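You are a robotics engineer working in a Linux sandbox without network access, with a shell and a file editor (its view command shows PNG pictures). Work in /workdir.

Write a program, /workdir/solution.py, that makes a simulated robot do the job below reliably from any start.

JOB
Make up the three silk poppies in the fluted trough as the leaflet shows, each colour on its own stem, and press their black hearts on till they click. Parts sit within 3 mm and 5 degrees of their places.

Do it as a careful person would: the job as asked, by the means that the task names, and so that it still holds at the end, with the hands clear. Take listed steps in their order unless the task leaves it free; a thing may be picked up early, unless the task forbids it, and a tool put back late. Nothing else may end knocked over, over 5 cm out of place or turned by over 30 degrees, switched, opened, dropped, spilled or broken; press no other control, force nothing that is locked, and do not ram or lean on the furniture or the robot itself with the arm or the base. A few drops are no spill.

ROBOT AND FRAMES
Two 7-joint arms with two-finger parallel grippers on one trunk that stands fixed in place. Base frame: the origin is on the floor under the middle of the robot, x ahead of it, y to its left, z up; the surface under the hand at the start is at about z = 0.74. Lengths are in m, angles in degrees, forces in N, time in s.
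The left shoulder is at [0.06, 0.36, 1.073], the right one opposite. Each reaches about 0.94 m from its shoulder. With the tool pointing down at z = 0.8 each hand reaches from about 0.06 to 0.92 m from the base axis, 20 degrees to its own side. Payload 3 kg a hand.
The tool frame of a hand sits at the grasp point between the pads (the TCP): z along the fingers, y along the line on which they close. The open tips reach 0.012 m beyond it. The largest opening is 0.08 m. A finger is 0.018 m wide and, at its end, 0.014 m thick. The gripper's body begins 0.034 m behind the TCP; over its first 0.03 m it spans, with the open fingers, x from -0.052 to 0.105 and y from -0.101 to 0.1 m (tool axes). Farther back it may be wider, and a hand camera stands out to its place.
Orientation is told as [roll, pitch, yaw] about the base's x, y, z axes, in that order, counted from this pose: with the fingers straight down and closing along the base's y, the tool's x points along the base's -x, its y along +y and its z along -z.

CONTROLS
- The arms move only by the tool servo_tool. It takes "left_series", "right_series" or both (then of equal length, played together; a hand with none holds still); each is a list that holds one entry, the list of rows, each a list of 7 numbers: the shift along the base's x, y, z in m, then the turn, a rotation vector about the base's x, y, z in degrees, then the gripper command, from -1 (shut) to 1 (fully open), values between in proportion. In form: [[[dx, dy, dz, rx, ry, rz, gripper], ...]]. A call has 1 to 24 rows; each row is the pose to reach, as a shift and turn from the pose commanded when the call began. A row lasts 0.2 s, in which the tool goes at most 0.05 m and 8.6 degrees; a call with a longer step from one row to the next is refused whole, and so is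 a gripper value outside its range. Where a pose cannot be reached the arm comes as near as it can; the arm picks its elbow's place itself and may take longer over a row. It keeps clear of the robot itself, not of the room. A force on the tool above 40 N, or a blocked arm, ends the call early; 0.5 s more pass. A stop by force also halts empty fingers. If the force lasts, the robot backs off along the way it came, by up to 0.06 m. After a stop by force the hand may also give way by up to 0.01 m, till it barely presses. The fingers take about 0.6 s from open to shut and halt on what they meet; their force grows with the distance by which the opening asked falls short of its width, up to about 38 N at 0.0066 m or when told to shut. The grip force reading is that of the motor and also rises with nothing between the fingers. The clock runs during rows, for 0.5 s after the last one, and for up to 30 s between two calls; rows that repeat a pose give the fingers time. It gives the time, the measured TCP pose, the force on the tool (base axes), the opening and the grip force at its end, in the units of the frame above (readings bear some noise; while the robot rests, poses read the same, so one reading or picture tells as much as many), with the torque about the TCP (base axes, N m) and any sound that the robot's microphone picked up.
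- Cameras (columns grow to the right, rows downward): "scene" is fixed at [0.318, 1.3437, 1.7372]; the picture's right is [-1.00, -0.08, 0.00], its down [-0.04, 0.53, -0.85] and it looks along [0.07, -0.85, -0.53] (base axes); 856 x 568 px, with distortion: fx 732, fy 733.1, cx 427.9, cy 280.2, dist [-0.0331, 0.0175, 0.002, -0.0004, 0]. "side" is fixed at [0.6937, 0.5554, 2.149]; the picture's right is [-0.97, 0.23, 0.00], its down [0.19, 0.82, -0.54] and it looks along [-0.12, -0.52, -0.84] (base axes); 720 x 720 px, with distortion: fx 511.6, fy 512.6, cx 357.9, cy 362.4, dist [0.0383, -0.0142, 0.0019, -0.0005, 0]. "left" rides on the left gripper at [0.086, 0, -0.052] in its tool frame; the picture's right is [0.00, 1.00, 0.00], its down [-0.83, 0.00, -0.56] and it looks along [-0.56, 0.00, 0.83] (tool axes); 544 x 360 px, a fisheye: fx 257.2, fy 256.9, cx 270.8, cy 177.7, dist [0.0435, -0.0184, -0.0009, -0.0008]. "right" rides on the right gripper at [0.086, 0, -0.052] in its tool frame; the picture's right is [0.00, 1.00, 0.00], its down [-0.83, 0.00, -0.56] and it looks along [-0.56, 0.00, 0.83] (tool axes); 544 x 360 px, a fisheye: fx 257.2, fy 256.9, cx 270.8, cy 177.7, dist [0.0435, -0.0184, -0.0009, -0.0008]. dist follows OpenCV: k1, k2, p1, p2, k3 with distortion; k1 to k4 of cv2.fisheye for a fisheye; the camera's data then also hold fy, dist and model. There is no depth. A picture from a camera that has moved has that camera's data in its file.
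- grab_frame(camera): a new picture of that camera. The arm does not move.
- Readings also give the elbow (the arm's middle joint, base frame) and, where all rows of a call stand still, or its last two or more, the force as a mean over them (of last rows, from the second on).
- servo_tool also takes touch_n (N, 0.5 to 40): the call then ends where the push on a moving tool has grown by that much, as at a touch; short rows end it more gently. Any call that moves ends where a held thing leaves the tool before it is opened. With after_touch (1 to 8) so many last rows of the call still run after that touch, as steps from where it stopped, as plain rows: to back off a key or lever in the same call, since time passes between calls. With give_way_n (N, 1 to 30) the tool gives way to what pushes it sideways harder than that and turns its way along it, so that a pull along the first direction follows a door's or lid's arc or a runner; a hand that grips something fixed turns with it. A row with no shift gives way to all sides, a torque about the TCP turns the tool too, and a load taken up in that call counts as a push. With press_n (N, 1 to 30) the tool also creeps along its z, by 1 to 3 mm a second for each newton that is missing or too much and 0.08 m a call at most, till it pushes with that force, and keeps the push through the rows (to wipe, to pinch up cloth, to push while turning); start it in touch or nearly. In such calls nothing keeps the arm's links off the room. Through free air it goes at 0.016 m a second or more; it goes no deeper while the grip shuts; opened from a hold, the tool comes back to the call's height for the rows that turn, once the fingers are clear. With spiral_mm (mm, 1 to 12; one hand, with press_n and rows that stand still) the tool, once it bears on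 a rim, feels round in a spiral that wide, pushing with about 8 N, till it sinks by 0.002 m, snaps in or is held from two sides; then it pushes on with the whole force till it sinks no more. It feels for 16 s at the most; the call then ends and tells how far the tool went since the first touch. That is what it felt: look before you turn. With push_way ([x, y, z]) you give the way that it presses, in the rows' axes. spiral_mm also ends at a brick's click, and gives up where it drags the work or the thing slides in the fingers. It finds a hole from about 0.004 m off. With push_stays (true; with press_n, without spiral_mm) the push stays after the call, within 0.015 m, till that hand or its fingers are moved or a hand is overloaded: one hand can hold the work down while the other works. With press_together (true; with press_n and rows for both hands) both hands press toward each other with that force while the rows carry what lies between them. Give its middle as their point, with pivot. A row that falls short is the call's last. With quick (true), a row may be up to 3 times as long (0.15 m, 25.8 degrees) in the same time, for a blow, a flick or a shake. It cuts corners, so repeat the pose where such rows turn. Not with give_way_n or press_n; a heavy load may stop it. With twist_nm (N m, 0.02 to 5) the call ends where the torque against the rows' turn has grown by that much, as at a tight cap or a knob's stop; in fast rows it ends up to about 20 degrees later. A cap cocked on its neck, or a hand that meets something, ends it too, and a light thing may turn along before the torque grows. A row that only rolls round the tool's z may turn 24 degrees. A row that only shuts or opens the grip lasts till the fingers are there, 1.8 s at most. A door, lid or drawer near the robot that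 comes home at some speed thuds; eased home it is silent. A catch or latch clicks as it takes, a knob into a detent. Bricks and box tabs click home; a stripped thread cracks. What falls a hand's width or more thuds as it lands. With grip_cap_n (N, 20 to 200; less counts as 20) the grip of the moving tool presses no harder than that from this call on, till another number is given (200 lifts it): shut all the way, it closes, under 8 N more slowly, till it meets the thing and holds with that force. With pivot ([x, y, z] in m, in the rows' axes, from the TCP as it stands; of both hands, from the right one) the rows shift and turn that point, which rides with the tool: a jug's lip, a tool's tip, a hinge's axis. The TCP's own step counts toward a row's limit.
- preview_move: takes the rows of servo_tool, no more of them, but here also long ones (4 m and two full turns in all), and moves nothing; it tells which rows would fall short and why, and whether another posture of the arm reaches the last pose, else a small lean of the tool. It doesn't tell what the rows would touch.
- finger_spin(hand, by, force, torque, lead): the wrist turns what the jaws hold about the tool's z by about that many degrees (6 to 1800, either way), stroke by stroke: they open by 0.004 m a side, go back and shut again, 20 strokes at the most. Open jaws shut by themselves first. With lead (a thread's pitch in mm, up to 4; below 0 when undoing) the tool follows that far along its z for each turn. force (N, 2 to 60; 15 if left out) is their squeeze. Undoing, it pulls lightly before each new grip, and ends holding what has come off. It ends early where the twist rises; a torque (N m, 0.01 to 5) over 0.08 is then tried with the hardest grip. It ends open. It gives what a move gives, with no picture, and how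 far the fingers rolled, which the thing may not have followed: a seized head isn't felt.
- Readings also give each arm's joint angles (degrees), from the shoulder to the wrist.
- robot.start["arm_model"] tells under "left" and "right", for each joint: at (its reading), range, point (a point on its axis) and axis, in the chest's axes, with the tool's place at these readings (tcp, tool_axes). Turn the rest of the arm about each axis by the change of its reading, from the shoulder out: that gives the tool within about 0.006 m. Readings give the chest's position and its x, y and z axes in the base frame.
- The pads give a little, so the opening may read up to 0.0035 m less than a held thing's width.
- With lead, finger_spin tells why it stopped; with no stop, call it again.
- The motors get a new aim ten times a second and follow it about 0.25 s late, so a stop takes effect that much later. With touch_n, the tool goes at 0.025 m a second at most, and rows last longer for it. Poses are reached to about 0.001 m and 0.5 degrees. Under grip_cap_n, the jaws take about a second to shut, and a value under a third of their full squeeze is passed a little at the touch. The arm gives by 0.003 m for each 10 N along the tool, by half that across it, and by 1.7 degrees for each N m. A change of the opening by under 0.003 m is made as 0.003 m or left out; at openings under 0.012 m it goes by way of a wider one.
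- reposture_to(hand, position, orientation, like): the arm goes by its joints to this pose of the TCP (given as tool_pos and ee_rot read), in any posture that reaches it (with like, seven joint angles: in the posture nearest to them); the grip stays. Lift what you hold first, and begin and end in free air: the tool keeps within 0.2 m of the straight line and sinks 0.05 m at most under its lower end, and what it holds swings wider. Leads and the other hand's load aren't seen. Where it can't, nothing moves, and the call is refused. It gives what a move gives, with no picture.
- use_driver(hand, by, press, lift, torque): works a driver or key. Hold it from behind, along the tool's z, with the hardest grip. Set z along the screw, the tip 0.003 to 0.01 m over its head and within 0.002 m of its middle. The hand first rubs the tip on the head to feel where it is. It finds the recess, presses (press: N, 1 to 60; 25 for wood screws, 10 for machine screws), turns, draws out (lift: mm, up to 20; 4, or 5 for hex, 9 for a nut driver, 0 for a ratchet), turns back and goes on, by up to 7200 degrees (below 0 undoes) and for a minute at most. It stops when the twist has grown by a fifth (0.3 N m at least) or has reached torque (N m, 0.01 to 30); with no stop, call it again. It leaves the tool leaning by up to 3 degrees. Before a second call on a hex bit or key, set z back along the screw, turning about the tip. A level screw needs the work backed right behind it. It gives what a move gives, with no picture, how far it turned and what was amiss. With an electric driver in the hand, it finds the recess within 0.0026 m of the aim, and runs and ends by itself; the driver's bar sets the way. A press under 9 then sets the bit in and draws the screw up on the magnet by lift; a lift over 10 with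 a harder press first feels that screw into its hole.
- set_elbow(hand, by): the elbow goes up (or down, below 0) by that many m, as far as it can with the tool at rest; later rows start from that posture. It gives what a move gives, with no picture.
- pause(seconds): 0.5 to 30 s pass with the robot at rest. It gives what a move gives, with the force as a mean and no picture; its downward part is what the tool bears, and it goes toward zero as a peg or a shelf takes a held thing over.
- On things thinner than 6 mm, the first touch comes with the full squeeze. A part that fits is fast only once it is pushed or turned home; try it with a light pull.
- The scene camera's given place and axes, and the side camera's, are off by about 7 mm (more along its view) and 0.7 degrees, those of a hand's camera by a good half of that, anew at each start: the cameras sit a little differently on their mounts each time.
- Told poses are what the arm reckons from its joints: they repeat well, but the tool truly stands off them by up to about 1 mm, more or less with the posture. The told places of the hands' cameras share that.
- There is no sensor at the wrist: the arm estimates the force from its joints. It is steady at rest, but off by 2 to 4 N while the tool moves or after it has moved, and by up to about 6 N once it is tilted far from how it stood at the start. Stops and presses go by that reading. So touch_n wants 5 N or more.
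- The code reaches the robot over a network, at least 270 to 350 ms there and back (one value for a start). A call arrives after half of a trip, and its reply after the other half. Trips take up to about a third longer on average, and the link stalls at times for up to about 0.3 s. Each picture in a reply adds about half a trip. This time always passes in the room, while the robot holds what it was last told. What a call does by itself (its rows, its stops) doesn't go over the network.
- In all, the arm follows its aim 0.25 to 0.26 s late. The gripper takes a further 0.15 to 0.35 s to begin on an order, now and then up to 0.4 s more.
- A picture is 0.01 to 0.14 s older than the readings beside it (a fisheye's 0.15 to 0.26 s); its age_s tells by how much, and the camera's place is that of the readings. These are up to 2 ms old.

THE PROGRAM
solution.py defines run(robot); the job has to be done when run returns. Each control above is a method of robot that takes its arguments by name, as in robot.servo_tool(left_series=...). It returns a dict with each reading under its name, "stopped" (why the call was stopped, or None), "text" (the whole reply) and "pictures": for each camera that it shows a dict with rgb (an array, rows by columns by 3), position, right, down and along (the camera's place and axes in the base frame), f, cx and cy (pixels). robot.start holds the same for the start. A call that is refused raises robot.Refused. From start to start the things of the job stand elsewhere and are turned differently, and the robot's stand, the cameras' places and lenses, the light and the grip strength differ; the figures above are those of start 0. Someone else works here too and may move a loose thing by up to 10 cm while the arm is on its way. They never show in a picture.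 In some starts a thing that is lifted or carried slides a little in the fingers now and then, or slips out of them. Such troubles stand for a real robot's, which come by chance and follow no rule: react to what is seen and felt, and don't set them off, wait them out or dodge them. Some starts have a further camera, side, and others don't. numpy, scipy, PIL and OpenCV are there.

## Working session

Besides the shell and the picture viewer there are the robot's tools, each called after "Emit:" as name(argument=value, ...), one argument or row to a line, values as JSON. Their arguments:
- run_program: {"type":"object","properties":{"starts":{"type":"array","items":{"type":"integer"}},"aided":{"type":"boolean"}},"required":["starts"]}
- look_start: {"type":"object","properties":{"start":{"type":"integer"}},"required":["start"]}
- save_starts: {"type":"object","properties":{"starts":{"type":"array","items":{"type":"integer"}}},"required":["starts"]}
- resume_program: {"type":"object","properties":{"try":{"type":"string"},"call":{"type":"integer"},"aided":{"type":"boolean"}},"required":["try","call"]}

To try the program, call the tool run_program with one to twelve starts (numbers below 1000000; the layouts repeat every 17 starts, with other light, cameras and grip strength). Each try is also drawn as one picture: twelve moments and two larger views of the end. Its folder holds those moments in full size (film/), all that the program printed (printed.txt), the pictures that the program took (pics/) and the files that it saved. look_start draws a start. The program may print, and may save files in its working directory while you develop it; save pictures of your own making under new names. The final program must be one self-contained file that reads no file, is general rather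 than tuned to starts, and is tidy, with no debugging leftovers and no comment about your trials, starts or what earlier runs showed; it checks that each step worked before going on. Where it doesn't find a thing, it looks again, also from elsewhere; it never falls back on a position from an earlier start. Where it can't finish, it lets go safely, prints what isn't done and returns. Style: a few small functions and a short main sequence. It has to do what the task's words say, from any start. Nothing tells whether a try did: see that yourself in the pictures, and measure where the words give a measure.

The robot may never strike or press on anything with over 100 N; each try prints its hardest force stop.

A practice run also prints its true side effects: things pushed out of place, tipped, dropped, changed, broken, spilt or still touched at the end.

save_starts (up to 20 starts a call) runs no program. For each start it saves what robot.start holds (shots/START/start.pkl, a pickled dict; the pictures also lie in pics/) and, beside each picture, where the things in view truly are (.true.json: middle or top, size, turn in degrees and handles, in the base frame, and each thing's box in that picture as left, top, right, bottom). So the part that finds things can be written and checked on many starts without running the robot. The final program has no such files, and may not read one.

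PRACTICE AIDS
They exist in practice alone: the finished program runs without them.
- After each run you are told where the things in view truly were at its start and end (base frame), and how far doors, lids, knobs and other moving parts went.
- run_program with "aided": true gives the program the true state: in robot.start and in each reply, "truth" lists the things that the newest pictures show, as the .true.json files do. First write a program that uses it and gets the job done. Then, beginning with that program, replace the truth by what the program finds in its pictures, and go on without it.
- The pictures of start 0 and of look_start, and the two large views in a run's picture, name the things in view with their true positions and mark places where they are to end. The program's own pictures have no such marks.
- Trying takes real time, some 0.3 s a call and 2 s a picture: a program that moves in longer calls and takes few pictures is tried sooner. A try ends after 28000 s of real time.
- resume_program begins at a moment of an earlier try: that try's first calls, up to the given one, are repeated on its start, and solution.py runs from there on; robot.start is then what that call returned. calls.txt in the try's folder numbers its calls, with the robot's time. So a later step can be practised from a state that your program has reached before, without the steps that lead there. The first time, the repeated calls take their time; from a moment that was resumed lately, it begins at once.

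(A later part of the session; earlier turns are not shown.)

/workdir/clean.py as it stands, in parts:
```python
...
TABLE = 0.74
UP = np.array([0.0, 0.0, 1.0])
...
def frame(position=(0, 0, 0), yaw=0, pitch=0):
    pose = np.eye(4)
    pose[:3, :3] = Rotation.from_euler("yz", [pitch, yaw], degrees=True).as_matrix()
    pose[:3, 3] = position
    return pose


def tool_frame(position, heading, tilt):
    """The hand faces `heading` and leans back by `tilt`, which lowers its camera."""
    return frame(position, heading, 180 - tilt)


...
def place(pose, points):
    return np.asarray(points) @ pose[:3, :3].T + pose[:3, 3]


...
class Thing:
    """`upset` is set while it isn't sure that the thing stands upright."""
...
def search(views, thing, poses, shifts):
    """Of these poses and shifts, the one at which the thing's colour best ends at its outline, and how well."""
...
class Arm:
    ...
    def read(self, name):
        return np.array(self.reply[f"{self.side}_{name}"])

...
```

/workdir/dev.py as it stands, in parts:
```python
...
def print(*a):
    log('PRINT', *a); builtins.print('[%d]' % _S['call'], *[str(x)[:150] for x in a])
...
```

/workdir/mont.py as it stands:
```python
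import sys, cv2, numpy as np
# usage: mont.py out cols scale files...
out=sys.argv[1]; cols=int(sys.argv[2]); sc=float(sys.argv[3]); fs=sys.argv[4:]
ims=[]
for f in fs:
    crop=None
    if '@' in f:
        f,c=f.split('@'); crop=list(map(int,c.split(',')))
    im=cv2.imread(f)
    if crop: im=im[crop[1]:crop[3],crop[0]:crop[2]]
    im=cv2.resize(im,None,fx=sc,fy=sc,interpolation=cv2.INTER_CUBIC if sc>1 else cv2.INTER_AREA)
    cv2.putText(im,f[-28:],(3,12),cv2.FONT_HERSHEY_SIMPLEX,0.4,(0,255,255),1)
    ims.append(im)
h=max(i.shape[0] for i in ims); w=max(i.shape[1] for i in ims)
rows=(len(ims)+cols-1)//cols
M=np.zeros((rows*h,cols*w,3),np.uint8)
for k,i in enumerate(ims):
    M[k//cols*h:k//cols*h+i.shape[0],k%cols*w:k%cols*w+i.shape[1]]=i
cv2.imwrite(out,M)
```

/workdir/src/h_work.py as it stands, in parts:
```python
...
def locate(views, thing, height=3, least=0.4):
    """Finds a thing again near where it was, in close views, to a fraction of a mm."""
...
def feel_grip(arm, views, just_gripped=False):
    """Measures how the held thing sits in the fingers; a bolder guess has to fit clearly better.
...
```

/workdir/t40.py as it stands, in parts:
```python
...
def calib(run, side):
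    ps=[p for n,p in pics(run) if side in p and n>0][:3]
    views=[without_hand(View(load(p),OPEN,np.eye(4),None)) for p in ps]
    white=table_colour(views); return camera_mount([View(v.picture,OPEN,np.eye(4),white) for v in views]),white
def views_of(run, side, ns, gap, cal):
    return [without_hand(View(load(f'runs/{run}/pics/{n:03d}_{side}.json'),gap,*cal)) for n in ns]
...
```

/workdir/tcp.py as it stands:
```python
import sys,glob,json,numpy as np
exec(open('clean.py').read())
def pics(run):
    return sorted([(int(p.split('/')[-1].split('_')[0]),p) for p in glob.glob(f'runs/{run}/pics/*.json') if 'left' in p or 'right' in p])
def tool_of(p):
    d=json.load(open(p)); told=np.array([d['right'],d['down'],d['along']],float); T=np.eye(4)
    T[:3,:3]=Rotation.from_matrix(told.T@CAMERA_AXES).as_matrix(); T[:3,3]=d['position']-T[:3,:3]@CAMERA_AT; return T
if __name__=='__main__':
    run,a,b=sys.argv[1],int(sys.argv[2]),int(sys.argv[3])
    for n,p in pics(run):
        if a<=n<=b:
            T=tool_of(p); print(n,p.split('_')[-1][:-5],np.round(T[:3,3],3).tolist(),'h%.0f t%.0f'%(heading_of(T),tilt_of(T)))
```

```bash
cd /workdir && cat > t41.py <<'E'
import re,glob,numpy as np
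for f in sorted(glob.glob('runs/04[4-9]_*/log.txt')+glob.glob('runs/05*/log.txt')):
    L=open(f).read().split('\n'); prev=None
    for i,l in enumerate(L):
        m=re.search(r'grip (\w+ \w+(?: stem)?) (\d) (\[.*?\]) rot(\[.*?\]) d (\[.*?\]) share ([\d.]+)',l)
        if not m: continue
        d=np.array(eval(m[5])); rot=eval(m[4])
        if 'stem' not in m[1] and (np.linalg.norm(d)>1.5 or abs(rot[1])>3) and prev and (np.linalg.norm(d)>1.5 or abs(rot[1]-prev[1][1])>3):
            nxt=[x for x in L[i:i+400] if 'PECK' in x or 'PRINT' in x or 'PICK' in x][:2]
            print(f[5:17],l.split()[0],m[1],m[2],m[3],'rot',rot[:2],'d',m[5],prev[0],'>',m[6],'|',[x.split(']')[1].strip().split(' ',3)[-1][:22] for x in nxt])
        prev=(m[6],rot)
E
python3 t41.py | cut -c1-190 | sed 's/_start/ /' 
```

```text
044 360 [268 green leaves 3 [-2.7, 0.1, -18.9] rot [0.4, 11.3] d [-2.3, 0.1, 0.0] 0.68 > 0.46 | ['(-1.5, 0.0)', 'left [663.2, -14.5, 74']
044 361 [432 green calyx 3 [-0.3, -0.0, -18.9] rot [-0.1, 0.1] d [-0.0, 0.1, -3.0] 0.95 > 0.93 | ['(1.2, 0.0)', 'right [759.0, -272.3, ']
044 361 [682 red cup 3 [-0.5, -0.1, -27.7] rot [0.1, -0.1] d [0.0, 0.3, -3.7] 0.67 > 0.57 | ['(0.0, 0.0)', 'right [567.9, 174.0, 7']
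044 361 [710 black heart 3 [0.9, 0.1, -28.0] rot [0.2, -4.3] d [0.9, -0.0, -0.1] 0.95 > 0.97 | ['(1.2, 0.0)', 'left [577.2, 329.6, 73']
044 365 [309 green leaves 3 [-0.9, -0.4, -20.6] rot [-0.1, 3.8] d [-1.0, -0.4, -0.5] 0.57 > 0.86 | ['(-0.7, 0.0)', 'left [776.4, 234.5, 74']
044 369 [635 green calyx 3 [-0.1, 0.1, -18.0] rot [0.1, 0.1] d [-0.0, -0.0, -2.1] 0.49 > 0.92 | ['(-2.4, 0.0)', 'right [761.6, -235.1, ']
044 369 [713 cream ring 3 [0.3, -0.4, -19.0] rot [0.8, -0.2] d [0.0, 0.4, -2.2] 0.58 > 0.51 | ['(0.0, 0.0)', 'right [786.9, -331.4, ']
047 370 [537 cream ring 3 [0.8, -0.0, -20.9] rot [-0.4, -2.7] d [1.3, -0.3, -4.6] 0.64 > 0.76 | ['(1.2, 0.0)', 'right [797.7, -307.1, ']
047 370 [717 red cup 3 [0.9, -0.0, -28.6] rot [-0.1, 0.1] d [1.4, 0.0, -4.9] 0.53 > 0.68 | ['(0.0, 0.0)', 'right [575.3, 161.3, 7']
047 370 [781 black heart 3 [0.5, 0.1, -27.1] rot [-0.0, -5.2] d [1.2, 0.0, -0.2] 0.97 > 0.97 | ['(0.0, 0.0)', 'left [676.5, 357.4, 73']
047 371 [220 green leaves 3 [-1.2, -0.2, -21.2] rot [-0.0, 3.9] d [-0.7, -0.1, -0.1] 0.66 > 0.45 | ['None', 'of the blue poppy: the']
047 373 [654 black heart 3 [1.8, -0.0, -24.7] rot [0.1, -5.5] d [1.8, -0.0, 2.4] 0.81 > 0.93 | ['(1.2, 0.0)', 'left [630.7, 163.0, 73']
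047 374 [395 green leaves 3 [-0.7, -0.2, -19.5] rot [-0.8, 3.3] d [-0.3, -0.2, -0.2] 0.64 > 0.61 | ['(0.7, 0.0)', 'right [643.5, 32.3, 73']
047 374 [828 black heart 3 [0.3, 0.1, -27.0] rot [-0.1, -3.2] d [0.8, -0.0, -0.2] 0.84 > 0.97 | ['(0.0, 0.0)', 'left [641.9, 364.2, 73']
047 375 [310 green leaves 1 [-0.9, 0.3, -22.4] rot [0.2, 4.5] d [-1.0, 0.0, -2.0] 0.35 > 0.77 | ['right [650.0, 30.0, 74', '(-0.4, 0.6)']
047 375 [551 green calyx 3 [-2.7, -0.4, -16.7] rot [-0.3, 31.2] d [-2.8, -0.4, -0.4] 0.96 > 0.84 | ['(-1.2, 0.0)', 'of the cream poppy: it']
047 378 [673 red cup 1 [-0.7, -0.4, -23.7] rot [0.1, 0.0] d [0.0, -0.4, 1.5] 0.59 > 0.58 | ['None', '(2.4, 0.0)']
047 378 [680 red cup 3 [1.1, 0.2, -24.0] rot [-0.3, -0.1] d [1.7, 0.6, -0.4] 0.58 > 0.73 | ['None', '(2.4, 0.0)']
047 378 [753 black heart 3 [0.7, 0.1, -27.7] rot [-0.1, -4.1] d [0.8, -0.0, -0.1] 0.91 > 0.98 | ['(0.0, 0.0)', 'left [562.3, 244.0, 74']
047 379 [379 blue ring 1 [0.2, -1.7, -17.2] rot [-0.1, 0.1] d [-0.0, -1.7, -0.4] 0.92 > 0.56 | ['(0.0, 0.0)', 'right [852.5, -420.9, ']
047 379 [414 cream ring 3 [0.4, 0.4, -20.9] rot [-0.4, -2.8] d [0.7, 0.1, -3.5] 0.63 > 0.58 | ['None', '(1.2, 0.0)']
047 379 [432 cream ring 3 [1.1, -0.6, -28.4] rot [0.3, -3.0] d [1.7, -1.2, -7.4] 0.53 > 0.53 | ['(1.2, 0.0)', 'right [814.8, -312.1, ']
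047 379 [502 blue cup 4 [2.2, -0.1, -25.2] rot [1.5, -1.3] d [2.1, -0.1, -0.8] 0.70 > 0.73 | ['(-1.2, 0.0)', 'right [584.3, -209.2, ']
047 379 [594 red cup 3 [-0.2, -0.0, -27.3] rot [0.1, 0.0] d [-0.0, 0.2, -4.1] 0.66 > 0.72 | ['(0.0, 0.0)', 'left [609.8, 251.8, 73']
047 380 [246 green leaves 1 [1.2, 0.1, -21.0] rot [-0.3, -4.0] d [1.1, 0.1, -0.2] 0.20 > 0.44 | ['left [650.0, 110.0, 74', '(0.0, 0.0)']
047 380 [452 red ring 3 [1.4, -0.2, -17.4] rot [-1.2, -5.8] d [1.2, 0.1, -0.9] 0.59 > 0.75 | ['(0.0, 0.0)', 'right [652.8, -261.8, ']
047 380 [548 red cup 3 [1.8, -0.0, -24.9] rot [1.1, -1.9] d [1.9, 0.1, -0.6] 0.61 > 0.75 | ['(0.0, 0.0)', 'right [599.6, 42.7, 73']
047 381 [331 green calyx 3 [-0.3, -0.1, -18.1] rot [0.1, 1.6] d [-0.1, 0.1, -3.3] 0.96 > 0.98 | ['(-1.2, 0.0)', 'right [777.7, -228.0, ']
047 381 [473 blue cup 3 [1.1, 0.1, -29.1] rot [-0.0, 0.2] d [1.1, -0.3, -5.9] 0.71 > 0.70 | ['(1.2, 0.0)', 'right [659.8, -232.0, ']
047 381 [678 black heart 3 [1.8, -0.1, -27.8] rot [-0.2, -4.0] d [0.9, 0.0, 0.0] 0.78 > 0.94 | ['(0.0, 0.0)', 'left [586.8, 203.8, 73']
051 390 [220 green leaves 3 [-2.1, 0.3, -19.5] rot [1.4, 3.4] d [-1.5, 0.2, 0.3] 0.73 > 0.71 | ['(-1.5, 0.0)', 'left [649.6, 63.2, 739']
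051 390 [705 blue ring 3 [1.5, 0.1, -16.9] rot [-0.3, -0.8] d [1.4, 0.1, -0.6] 0.57 > 0.76 | ['(0.0, 0.0)', 'right [788.3, -350.0, ']
051 391 [542 green leaves 1 [0.3, 0.0, -20.8] rot [-0.1, -0.0] d [-0.0, 0.1, -2.2] 0.50 > 0.55 | ['let go', 'left [851.8, 369.6, 73']
051 392 [285 green leaves 3 [0.3, 0.1, -22.2] rot [0.7, 0.7] d [-0.1, 0.3, -1.9] 0.43 > 0.70 | ['(0.0, 0.0)', 'left [799.2, 206.8, 73']
051 392 [362 green leaves 3 [-3.5, 0.0, -19.6] rot [0.2, 14.2] d [-2.9, -0.1, 0.5] 0.71 > 0.60 | ['(0.0, 0.0)', 'right [719.1, 170.9, 7']
051 398 [281 green leaves 3 [-0.4, -0.3, -21.5] rot [-0.0, 3.4] d [-1.3, -0.1, -2.6] 0.84 > 0.67 | ['None', '(-1.1, 0.6)']
051 399 [251 green leaves 3 [-2.6, 0.1, -18.1] rot [0.3, 11.2] d [-2.6, 0.1, 0.8] 0.58 > 0.56 | ['(-2.2, 0.0)', 'the green leaves is no']
051 399 [770 cream ring 3 [0.1, 0.7, -19.3] rot [-0.2, -0.2] d [-0.0, -0.4, -2.9] 0.57 > 0.63 | ['None', '(0.0, 0.0)']
051 399 [862 cream cup 3 [0.5, 0.1, -27.5] rot [-0.6, -0.2] d [0.0, -0.2, -3.4] 0.66 > 0.78 | ['(0.0, 0.0)', 'right [582.5, -434.6, ']
052 400 [442 blue cup 3 [2.0, 0.3, -23.7] rot [0.1, -0.1] d [1.8, 0.4, -0.1] 0.61 > 0.75 | ['None', 'None']
052 400 [459 blue cup 3 [3.5, 0.2, -24.2] rot [0.0, -0.6] d [1.5, -0.1, -0.5] 0.71 > 0.82 | ['None', 'None']
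052 400 [654 red cup 3 [3.1, -0.1, -24.4] rot [-0.2, -0.5] d [3.2, 0.2, -0.8] 0.48 > 0.74 | ['None', 'None']
052 400 [656 red cup 4 [5.4, -0.2, -25.3] rot [-0.4, -0.8] d [2.6, -0.1, -0.9] 0.74 > 0.81 | ['None', 'None']
052 400 [797 red cup 3 [1.4, -0.1, -24.4] rot [0.1, -2.7] d [1.8, -0.2, -0.9] 0.64 > 0.75 | ['None', '(1.2, 0.0)']
052 401 [501 blue cup 4 [1.4, -0.0, -23.1] rot [0.1, 0.4] d [1.9, 0.1, 0.0] 0.59 > 0.68 | ['None', 'None']
052 401 [739 black heart 3 [0.6, -0.1, -27.7] rot [-0.2, -3.4] d [0.7, -0.0, -0.1] 0.96 > 0.97 | ['(0.0, 0.0)', 'left [688.5, 369.7, 74']
052 402 [567 black heart 3 [1.0, -0.1, -27.4] rot [-0.4, -4.3] d [1.0, -0.0, -0.1] 0.96 > 0.97 | ['(0.0, 0.0)', 'left [590.6, 203.4, 73']
052 404 [277 green leaves 1 [-0.1, 0.0, -20.4] rot [-0.2, 0.1] d [-0.0, 0.0, -1.9] 0.62 > 0.56 | ['right [640.0, 40.0, 74', '(-0.4, 0.6)']
052 404 [415 green leaves 3 [-1.2, -0.1, -21.7] rot [-1.0, 2.0] d [-1.0, -0.1, -1.5] 0.53 > 0.59 | ['(1.1, 0.6)', 'right [645.6, 151.8, 7']
052 404 [678 cream ring 4 [0.8, -0.1, -17.3] rot [-0.8, -1.7] d [1.5, -0.0, -0.6] 0.67 > 0.74 | ['(0.0, 0.0)', 'right [797.9, -307.3, ']
052 404 [844 black heart 3 [0.1, -0.0, -25.5] rot [0.4, 0.0] d [0.0, -0.2, 2.5] 0.97 > 0.92 | ['(0.0, 0.0)', 'left [673.8, 356.1, 73']
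052 405 [398 blue ring 3 [2.0, 0.0, -17.5] rot [0.1, -1.7] d [1.4, 0.5, -0.9] 0.59 > 0.82 | ['(1.2, 0.0)', 'right [749.0, -448.1, ']
052 407 [254 green leaves 3 [-0.7, -0.2, -20.1] rot [-0.1, 1.8] d [-0.6, 1.2, -0.8] 0.33 > 0.59 | ['(-0.7, 0.0)', 'left [717.2, 177.7, 73']
052 409 [208 green leaves 1 [-0.8, -0.2, -19.1] rot [-0.1, 3.4] d [-1.1, 0.6, -1.7] 0.49 > 0.71 | ['right [640.0, -60.0, 7', 'None']
052 409 [273 green leaves 3 [-1.5, -0.0, -18.4] rot [0.9, 3.5] d [-0.6, -0.1, 0.5] 0.67 > 0.61 | ['(-1.5, 0.0)', 'left [854.4, 373.7, 74']
052 409 [870 blue cup 3 [1.1, -0.2, -28.9] rot [0.5, 0.1] d [1.2, 0.3, -5.3] 0.64 > 0.41 | ['None', '(2.4, 0.0)']
052 409 [872 blue cup 4 [4.1, 0.0, -30.0] rot [0.2, -1.6] d [3.0, 0.2, -1.1] 0.41 > 0.59 | ['None', '(2.4, 0.0)']
052 410 [638 cream cup 4 [2.2, -0.0, -25.4] rot [-0.1, -0.2] d [1.8, -0.1, -0.5] 0.58 > 0.66 | ['None', '(2.4, 0.0)']
052 411 [554 red cup 3 [1.9, -0.0, -23.5] rot [-0.3, -2.5] d [1.6, -0.2, -0.6] 0.64 > 0.75 | ['(0.0, 0.0)', 'right [599.4, 116.9, 7']
057 414 [411 green leaves 3 [-1.0, 0.1, -21.7] rot [-0.4, 1.3] d [-0.8, 0.2, -1.3] 0.46 > 0.67 | []
057 420 [422 green leaves 1 [-0.5, 0.2, -19.6] rot [0.1, 3.1] d [-0.5, 0.2, 0.4] 0.52 > 0.79 | ['left [630.0, -50.0, 74', '(-0.4, -0.6)']
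```

```bash
cd /workdir && python3 tcp.py 058_start427 14 260 | cut -c1-60 | paste - - - | head -50; sed -n 40,130p runs/058_start427/calls.txt | grep -v grab | paste - - - - - -
```

```text
14 right [0.57, -0.24, 1.02] h0 t12	16 right [0.57, -0.4, 1.021] h0 t12	21 left [0.867, 0.256, 1.004] h64 t30
24 left [0.83, 0.262, 0.934] h64 t30	26 left [0.869, 0.237, 0.934] h64 t30	31 left [0.861, 0.247, 0.879] h64 t30
35 left [0.692, -0.118, 0.947] h-32 t28	37 left [0.79, -0.126, 1.018] h-32 t28	39 left [0.796, -0.09, 0.947] h-32 t28
42 left [0.758, -0.149, 0.948] h-32 t28	44 left [0.778, -0.12, 0.935] h-32 t27	55 right [0.685, -0.172, 0.985] h-1 t15
58 right [0.687, -0.063, 0.986] h-1 t15	62 left [0.891, 0.296, 1.029] h-4 t15	65 left [0.865, 0.331, 0.964] h-4 t15
67 left [0.859, 0.262, 0.964] h-4 t15	72 left [0.861, 0.297, 0.909] h-4 t15	76 left [0.693, -0.033, 0.979] h-28 t14
78 left [0.788, -0.04, 1.044] h-28 t15	80 left [0.795, -0.003, 0.978] h-28 t15	83 left [0.762, -0.064, 0.979] h-28 t15
85 left [0.778, -0.035, 0.965] h-28 t15	91 left [0.695, -0.034, 0.979] h-28 t14	93 left [0.786, -0.038, 1.042] h-28 t14
96 left [0.797, -0.004, 0.978] h-28 t14	98 left [0.763, -0.067, 0.979] h-28 t14	100 left [0.784, -0.037, 0.965] h-28 t13
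107 left [0.702, -0.037, 0.977] h-28 t11	110 left [0.773, -0.032, 1.04] h-28 t11	112 left [0.803, -0.007, 0.978] h-28 t11
114 left [0.771, -0.07, 0.977] h-28 t11	117 left [0.789, -0.041, 0.959] h-27 t11	122 left [0.707, -0.039, 0.972] h-28 t10
125 left [0.768, -0.028, 1.032] h-28 t10	127 left [0.799, -0.006, 0.97] h-28 t10	129 left [0.766, -0.066, 0.971] h-28 t9
135 right [0.571, -0.08, 1.021] h0 t12	138 right [0.569, -0.24, 1.02] h0 t12	140 right [0.571, -0.4, 1.02] h-0 t12
144 left [0.713, 0.042, 0.966] h-24 t9	146 left [0.805, 0.039, 1.027] h-24 t9	148 left [0.812, 0.074, 0.966] h-24 t9
150 left [0.784, 0.01, 0.966] h-24 t9	152 left [0.796, 0.043, 0.956] h-24 t10	158 right [0.569, -0.12, 1.019] h0 t12
160 right [0.571, -0.28, 1.02] h-0 t12	163 right [0.57, -0.44, 1.02] h-0 t12	166 left [0.711, 0.045, 0.963] h-24 t11
168 left [0.818, 0.033, 1.026] h-24 t12	171 left [0.809, 0.076, 0.964] h-24 t12	173 left [0.781, 0.011, 0.963] h-24 t12
175 left [0.794, 0.044, 0.956] h-24 t12	181 right [0.57, -0.041, 1.02] h0 t12	183 right [0.57, -0.199, 1.02] h0 t12
185 right [0.571, -0.36, 1.02] h0 t12	189 left [0.706, -0.04, 0.963] h-28 t13	191 left [0.785, -0.038, 1.028] h-28 t14
193 left [0.808, -0.011, 0.963] h-28 t14	195 left [0.775, -0.071, 0.963] h-28 t14	197 left [0.79, -0.041, 0.956] h-28 t15
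203 right [0.57, -0.081, 1.02] h0 t12	206 right [0.57, -0.238, 1.02] h-0 t12	208 right [0.57, -0.4, 1.02] h0 t12
211 left [0.704, -0.039, 0.964] h-28 t15	213 left [0.79, -0.041, 1.028] h-28 t15	215 left [0.806, -0.009, 0.965] h-28 t15
218 left [0.772, -0.071, 0.963] h-28 t15	220 left [0.789, -0.04, 0.956] h-28 t16	225 right [0.57, -0.122, 1.02] h0 t12
228 right [0.57, -0.278, 1.02] h0 t12	230 right [0.57, -0.44, 1.02] h-0 t12	233 left [0.702, -0.038, 0.965] h-28 t16
235 left [0.795, -0.043, 1.029] h-28 t16	237 left [0.803, -0.008, 0.966] h-28 t17	240 left [0.77, -0.07, 0.965] h-27 t17
242 left [0.785, -0.038, 0.956] h-28 t17	247 left [0.7, -0.035, 0.966] h-28 t17	249 left [0.797, -0.045, 1.036] h-28 t17
251 left [0.801, -0.007, 0.97] h-28 t17	253 left [0.767, -0.069, 0.971] h-28 t17	256 left [0.784, -0.037, 0.958] h-28 t17
40 75.4 s servo_tool	41 77.1 s servo_tool	42 81.6 s servo_tool	43 84.5 s servo_tool	45 86.9 s servo_tool	47 92.7 s servo_tool
48 96.5 s servo_tool	50 99.2 s servo_tool	52 102.0 s servo_tool	54 103.8 s servo_tool	55 106.0 s servo_tool	56 107.5 s servo_tool
58 109.7 s servo_tool	59 113.6 s servo_tool	61 116.2 s servo_tool	63 118.3 s servo_tool	65 121.5 s servo_tool	67 125.0 s servo_tool
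69 127.5 s servo_tool	70 129.0 s servo_tool	71 130.2 s servo_tool	72 131.8 s servo_tool	74 134.4 s servo_tool	76 136.4 s servo_tool
78 138.8 s servo_tool	80 141.5 s servo_tool	82 143.9 s servo_tool	83 145.3 s servo_tool	84 147.3 s servo_tool	85 148.5 s servo_tool
86 150.0 s servo_tool	88 152.2 s servo_tool	90 155.0 s servo_tool	92 157.6 s servo_tool	94 160.4 s servo_tool	96 162.9 s servo_tool
97 164.4 s servo_tool	98 165.4 s servo_tool	99 167.2 s servo_tool	101 169.5 s servo_tool	103 171.5 s servo_tool	105 174.5 s servo_tool
107 177.3 s servo_tool	108 179.7 s servo_tool	109 183.8 s servo_tool	110 187.1 s servo_tool	112 189.5 s servo_tool	114 192.2 s servo_tool
116 197.3 s servo_tool	117 200.8 s servo_tool	119 203.4 s servo_tool	121 205.4 s servo_tool	123 208.0 s servo_tool	125 210.9 s servo_tool
127 213.7 s servo_tool	128 215.3 s servo_tool	129 219.1 s servo_tool	130 221.9 s servo_tool		
```

```bash
cd /workdir; grep -B8 -A3 "fell short" runs/057_start414/log.txt | cut -c1-200
```

```text
[93 150s]   locate white eyelet 3 [781.9, -43.3, 792.4] y0.0 l0.0 d [1.4, -0.1, -0.1] share 1.00
[95 153s]   grip green long stem 5 [-2.0, 0.9, -162.4] rot[0.3, -0.5, 4.1] d [-0.0, -0.0, -0.1] share 0.82 gap 6.2 sag 0.2
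[95 153s]   locate white eyelet 4 [781.8, -43.3, 792.4] y0.0 l0.0 d [1.3, -0.1, -0.1] share 0.99
[97 157s]    lag 6.2 F [1.5, -1.4, 8.8]
[98 158s]   PECK green long stem None
[100 160s]   grip green long stem 1 [-4.0, 0.1, -162.4] rot[0.1, 0.1, 4.1] d [-0.1, -0.8, -0.1] share 0.78 gap 6.2 sag 0.2
[106 167s]   grip green long stem 4 [-3.8, 0.1, -162.5] rot[0.1, -1.0, 4.1] d [0.1, 0.0, -0.1] share 0.82 gap 6.2 sag 0.2
[106 167s]   locate white eyelet 3 [781.6, -43.2, 792.5] y0.0 l0.0 d [1.1, -0.0, -0.0] share 1.00
[107 170s] PRINT stem cream: the left arm fell short
[115 185s] SURVEY trough [780.5, -43.2, 740.0] y-91.0 l0.0 | green long stem [860.5, 302.2, 744.0] y-0.0 l2.0; green short stem [859.4, 197.1, 743.7] y0.0 l0.1; green leaves [803.5, 248.8, 740.0] y115
[115 185s]  DROP [782.0, 41.8, 758.0] y-20.0 l0.0 h-24 t8 room 23
[118 193s]   grip green long stem 1 [-6.9, -0.5, -162.4] rot[-0.0, 0.2, 4.1] d [0.1, -0.5, -0.0] share 0.80 gap 6.2 sag 0.2
```

```bash
cd /workdir && R=runs/058_start427/pics; python3 mont.py v/a.png 6 1.5 $(for n in 072 076 085 091 100 107 117 122 144 152 166 175 189 197 211 220 247 256; do echo $R/${n}_left.png@170,0,370,360; done); python3 tcp.py 058_start427 256 360 | cut -c1-60 | paste - - - ; grep -E "^\[(9[0-9]|1[0-9][0-9]) " runs/057_start414/log.txt | cut -c1-150 | grep -v SURVEY | tail -22
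```

```text
256 left [0.784, -0.037, 0.958] h-28 t17	263 left [0.687, 0.023, 1.017] h-1 t15	265 left [0.685, -0.087, 1.015] h-1 t15
267 left [0.889, 0.193, 0.968] h-12 t15	270 left [0.868, 0.232, 0.904] h-12 t15	272 left [0.854, 0.165, 0.903] h-12 t15
276 left [0.86, 0.198, 0.849] h-12 t15	279 left [0.694, 0.053, 0.918] h-36 t14	281 left [0.805, 0.032, 0.983] h-36 t14
283 left [0.8, 0.079, 0.918] h-36 t14	286 left [0.76, 0.022, 0.919] h-37 t14	288 left [0.781, 0.05, 0.905] h-36 t13
295 left [0.689, 0.107, 0.956] h-1 t15	297 left [0.689, -0.003, 0.955] h-1 t15	300 left [0.764, 0.275, 0.864] h-1 t25
302 left [0.746, 0.31, 0.796] h-1 t25	304 left [0.746, 0.24, 0.794] h-1 t25	308 left [0.745, 0.275, 0.761] h-1 t25
311 left [0.764, -0.123, 1.049] h-63 t25	313 left [0.792, -0.095, 0.98] h-63 t25	315 left [0.745, -0.135, 0.98] h-63 t25
317 left [0.774, -0.119, 0.953] h-63 t25	326 right [0.684, -0.174, 0.947] h-1 t15	328 right [0.686, -0.063, 0.948] h-1 t15
332 left [0.904, 0.378, 0.86] h-3 t15	334 left [0.877, 0.417, 0.795] h-3 t15	336 left [0.873, 0.346, 0.795] h-3 t15
340 left [0.873, 0.381, 0.76] h-3 t15	343 left [0.763, -0.047, 1.072] h-65 t15	345 left [0.797, -0.015, 1.008] h-66 t15
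347 left [0.744, -0.048, 1.008] h-66 t15	350 left [0.776, -0.039, 0.982] h-66 t15	
[150 237s]   locate white eyelet 3 [781.8, -43.3, 792.5] y0.0 l0.0 d [1.3, -0.1, -0.0] share 1.00
[152 240s]   grip green long stem 5 [0.1, 0.3, -162.5] rot[0.1, -0.5, 4.1] d [0.3, -0.0, -0.6] share 0.85 gap 6.2 sag 4.0
[152 240s]   locate white eyelet 4 [781.8, -43.3, 792.5] y0.0 l0.0 d [1.3, -0.1, -0.0] share 0.99
[154 244s]    lag -0.9 F [1.3, -0.3, 1.2]
[155 246s]   PECK green long stem (0.0, 0.0)
[157 249s]   SEAT? green long stem
[161 253s]   SEAT green long stem dz 1.2 share 0.77 yaw err 0.0
[161 253s] PICK green short stem left [859.4, 197.1, 743.7] y0.0 l0.1 h-12 t15 room 24 score 30.1
[167 262s]   locate green short stem 3 [860.6, 198.1, 743.7] y-0.0 l0.0 d [1.3, 0.9, 0.0] share 0.86
[171 268s]   grip green short stem 1 [-0.0, -0.7, -105.6] rot[-0.4, -0.2, 12.2] d [0.3, -0.5, 0.0] share 0.81 gap 6.2 sag 4.0
[172 270s]  DROP [782.0, 41.8, 758.0] y-24.0 l0.0 h-36 t15 room 24
[174 273s]   grip green short stem 1 [-0.1, -0.5, -105.6] rot[-0.3, -0.6, 12.2] d [0.1, 0.2, -0.0] share 0.78 gap 6.2 sag -0.3
[180 280s]   grip green short stem 4 [-1.3, -0.5, -105.5] rot[-0.2, -0.4, 12.2] d [-0.0, 0.0, 0.1] share 0.83 gap 6.2 sag -0.3
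[180 280s]   locate white eyelet 3 [783.0, 41.8, 792.4] y0.0 l0.0 d [0.9, -0.0, -0.1] share 0.84
[182 283s]   grip green short stem 5 [-2.2, -0.5, -105.3] rot[-0.2, -0.1, 12.2] d [-0.1, -0.0, 0.2] share 0.84 gap 6.2 sag -0.3
[182 283s]   locate white eyelet 4 [783.1, 41.6, 792.4] y0.0 l0.0 d [1.0, -0.2, -0.1] share 0.89
[184 287s]    lag 0.8 F [0.8, -1.2, 1.2]
[185 289s]   PECK green short stem (0.0, 0.0)
[187 292s]   SEAT? green short stem
[191 297s]   SEAT green short stem dz -0.2 share 0.68 yaw err 0.0
[191 297s] PICK green leaves left [787.6, 396.3, 740.2] y3.7 l0.0 h-0 t30 room 22 score 16.6
[197 317s]   locate green leaves 3 [787.9, 397.2, 740.7] y3.7 l0.0 d [0.4, 0.9, 0.5] share 0.85
```

View /workdir/v/a.png

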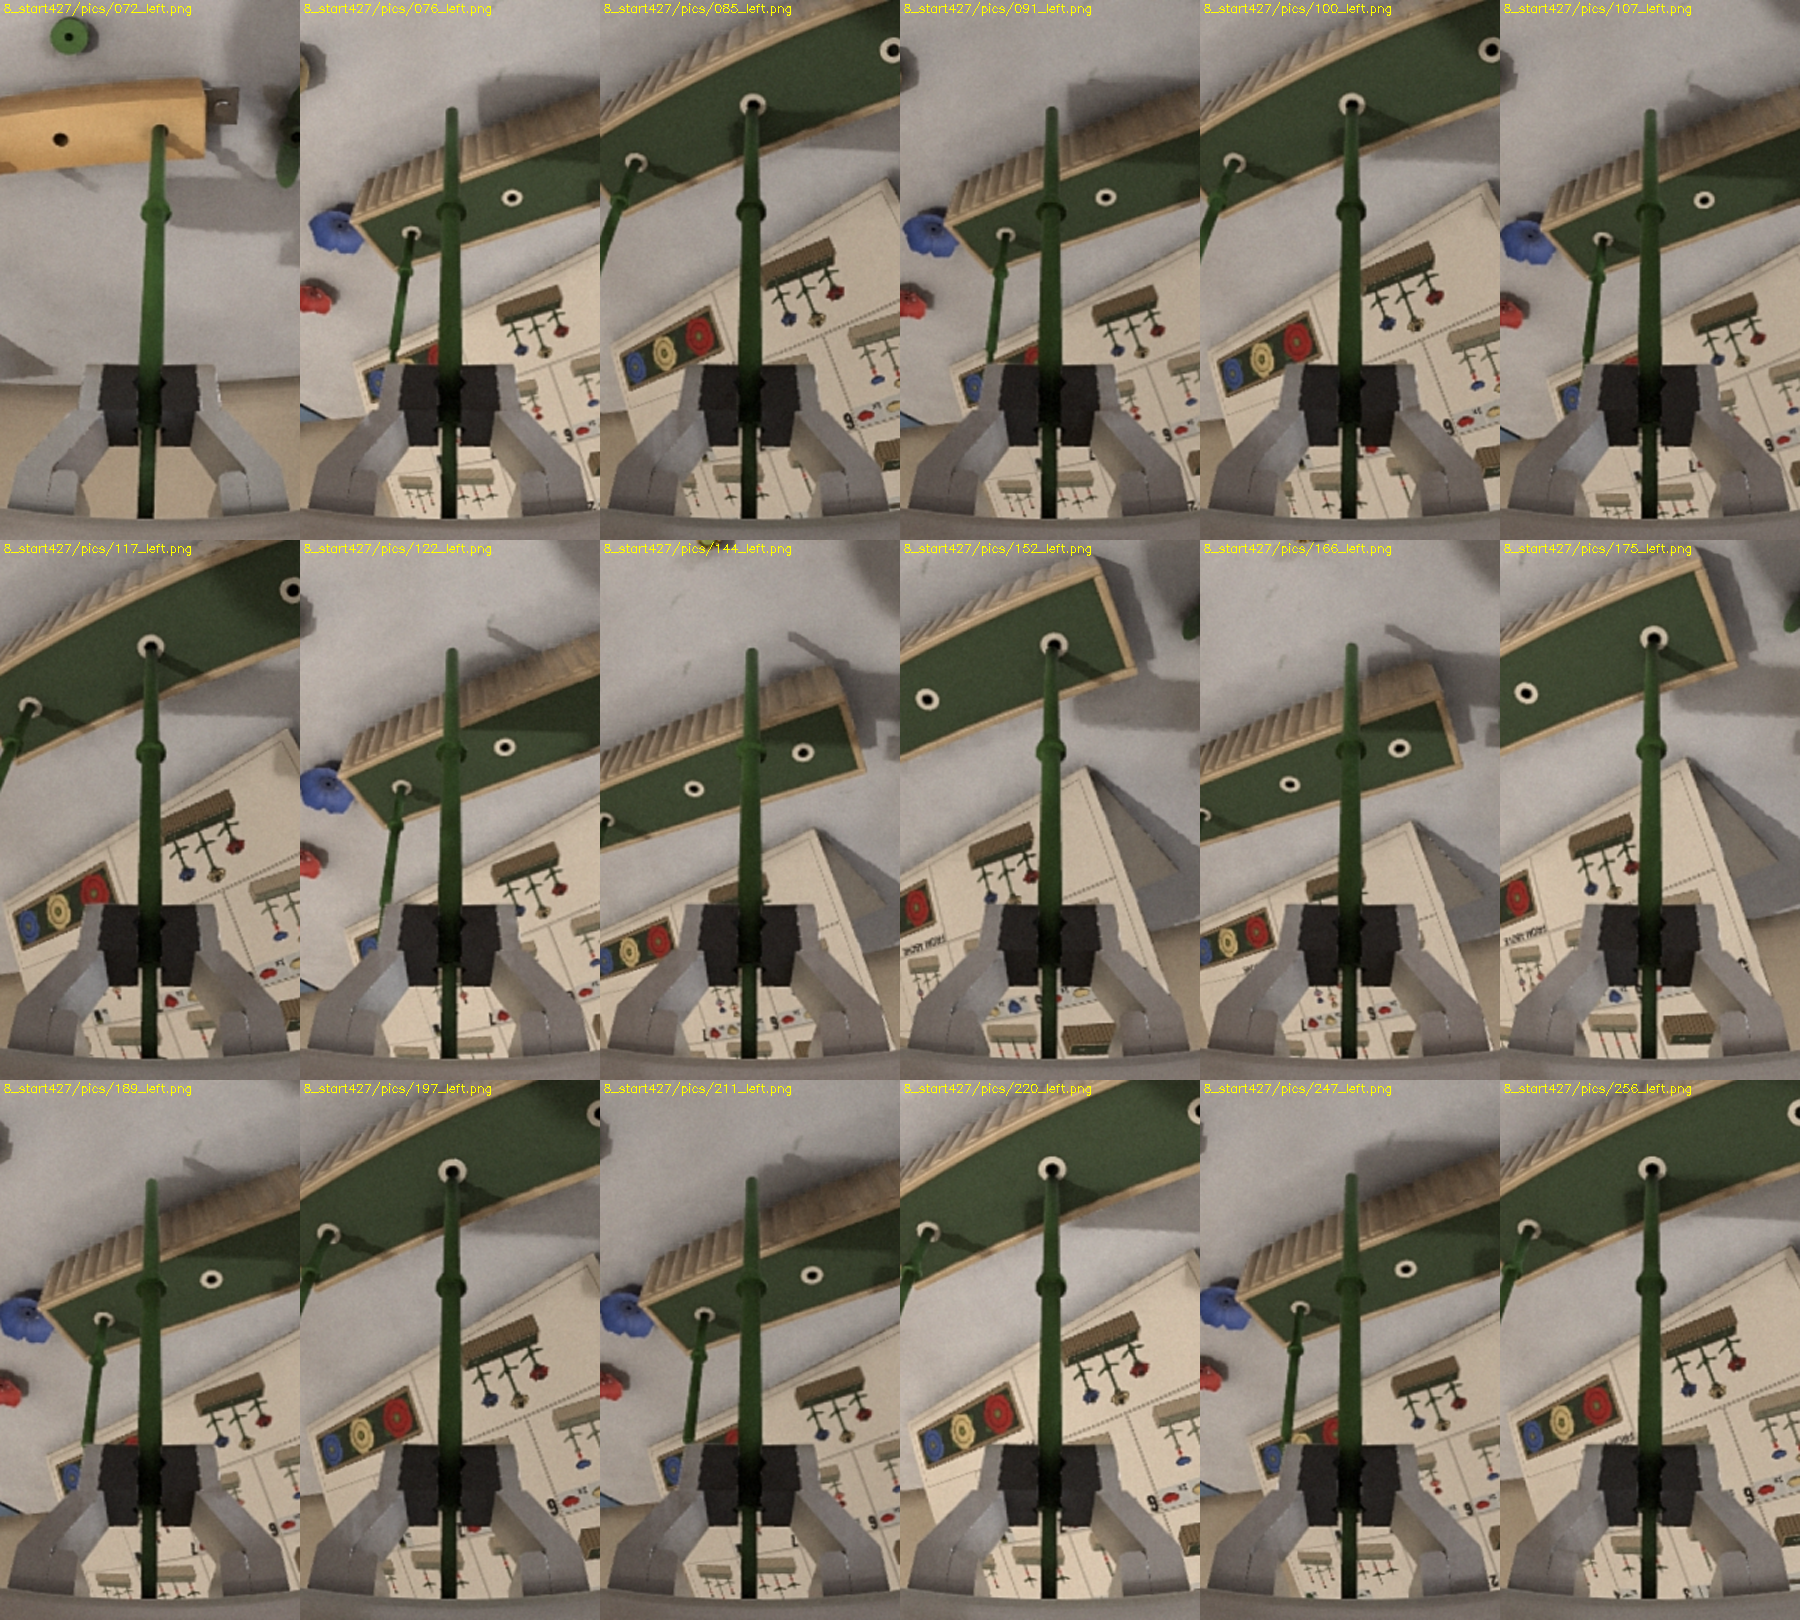

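```bash
cd /workdir && cat > t42.py <<'E'
from t40 import *
import types
run='058_start427'; cal=calib(run,'left')
V=lambda ns,gap=0.0062: views_of(run,'left',ns,gap,cal)
t=Thing('long stem','green',frame((0.861,0.297,TABLE+0.004)))
seen=locate(V([62,65,67],0.02),t); print(np.round(seen[:3,3]*1000,1))
arm=types.SimpleNamespace(held=t); v=V([72])[0]
arm.grip=np.linalg.inv(v.tool)@seen; arm.grip[1,3]-=place(arm.grip,(0,0,t.shape.hold))[1]
def show(tag,share):
    P=tool_frame((0,0,0),0,15)@arm.grip
    print(tag,np.round(P[:3,3]*1000,1),'mid',np.round(place(P,UP*t.shape.hold)*1000,1),np.round(Rotation.from_matrix(P[:3,:3]).as_euler('zyx',degrees=True)[::-1],1),'%.2f'%share)
show('just',feel_grip(arm,[v],True))
for ns in [(76,78,80,83,85),(91,93,96,98,100),(107,110,112,114,117),(122,125,127,129),(144,146,148,150,152),(166,168,171,173,175),(189,191,193,195,197)]:
    vs=V(ns)
    for k in (1,4,5)[:len(ns)-2]: show(str(ns[k-1]),feel_grip(arm,vs[:k]))
E
OMP_NUM_THREADS=1 python3 t42.py
```

```text
[861.5 302.  743.5]
just [   2.2    3.8 -165.5] mid [ 0.1  0.  -7.6] [ 1.4 -0.8  3.9] 0.91
76 [   0.    -0.2 -165.6] mid [-0.3 -0.  -7.6] [-0.  -0.1  3.9] 0.77
83 [   0.    -0.2 -165.6] mid [-1.5 -0.  -7.6] [-0.1 -0.5  3.9] 0.86
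85 [-1.000e-01 -2.000e-01 -1.653e+02] mid [-3.  -0.1 -7.3] [-0.  -1.1  3.9] 0.86
91 [  -0.5   -0.2 -165.3] mid [-3.2 -0.  -7.3] [-0.1 -1.   3.9] 0.81
98 [  -0.7   -0.2 -164.9] mid [-6.2 -0.  -7. ] [-0.1 -2.   3.9] 0.87
100 [  -0.9   -0.2 -164.2] mid [-11.   -0.   -6.5] [-0.1 -3.6  3.9] 0.86
107 [   0.5   -1.1 -164.1] mid [-10.5   0.1  -6.5] [-0.4 -4.   3.8] 0.79
114 [  -2.2   -0.8 -158.5] mid [-13.7  -0.1  -0.9] [-0.3 -4.2  3.8] 0.83
117 [  -2.3   -0.8 -158.1] mid [-19.1  -0.1  -1. ] [-0.3 -6.1  3.8] 0.82
122 [-2.800e+00 -1.000e-01 -1.581e+02] mid [-18.1   0.1  -0.9] [-0.  -5.5  3.9] 0.67
129 [-4.900e+00 -1.000e-01 -1.541e+02] mid [-23.2   0.1   2.8] [-0.1 -6.6  3.9] 0.75
144 [-4.900e+00 -1.000e-01 -1.541e+02] mid [-22.9   0.3   2.9] [-0.1 -6.5  3.9] 0.37
150 [-5.100e+00 -1.000e-01 -1.539e+02] mid [-20.4   0.1   3.3] [-0.1 -5.5  3.9] 0.48
152 [-5.100e+00 -1.000e-01 -1.538e+02] mid [-17.9   0.1   3.7] [-0.1 -4.6  3.9] 0.67
166 [  -7.9   -0.3 -154. ] mid [-17.1   0.2   3.7] [-0.2 -3.3  3.9] 0.71
173 [  -8.    -0.2 -153.9] mid [-16.2   0.1   3.9] [-0.1 -3.   3.9] 0.76
175 [  -8.3   -0.2 -153.4] mid [-15.2   0.1   4.4] [-0.1 -2.5  3.9] 0.77
189 [ -10.7   -0.3 -153.6] mid [-14.7   0.1   4.4] [-0.1 -1.5  3.9] 0.75
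195 [ -10.9   -0.2 -153.4] mid [-16.2   0.    4.5] [-0.1 -1.9  3.9] 0.81
197 [ -11.    -0.2 -153.1] mid [-18.6   0.    4.7] [-0.1 -2.8  3.9] 0.79
```

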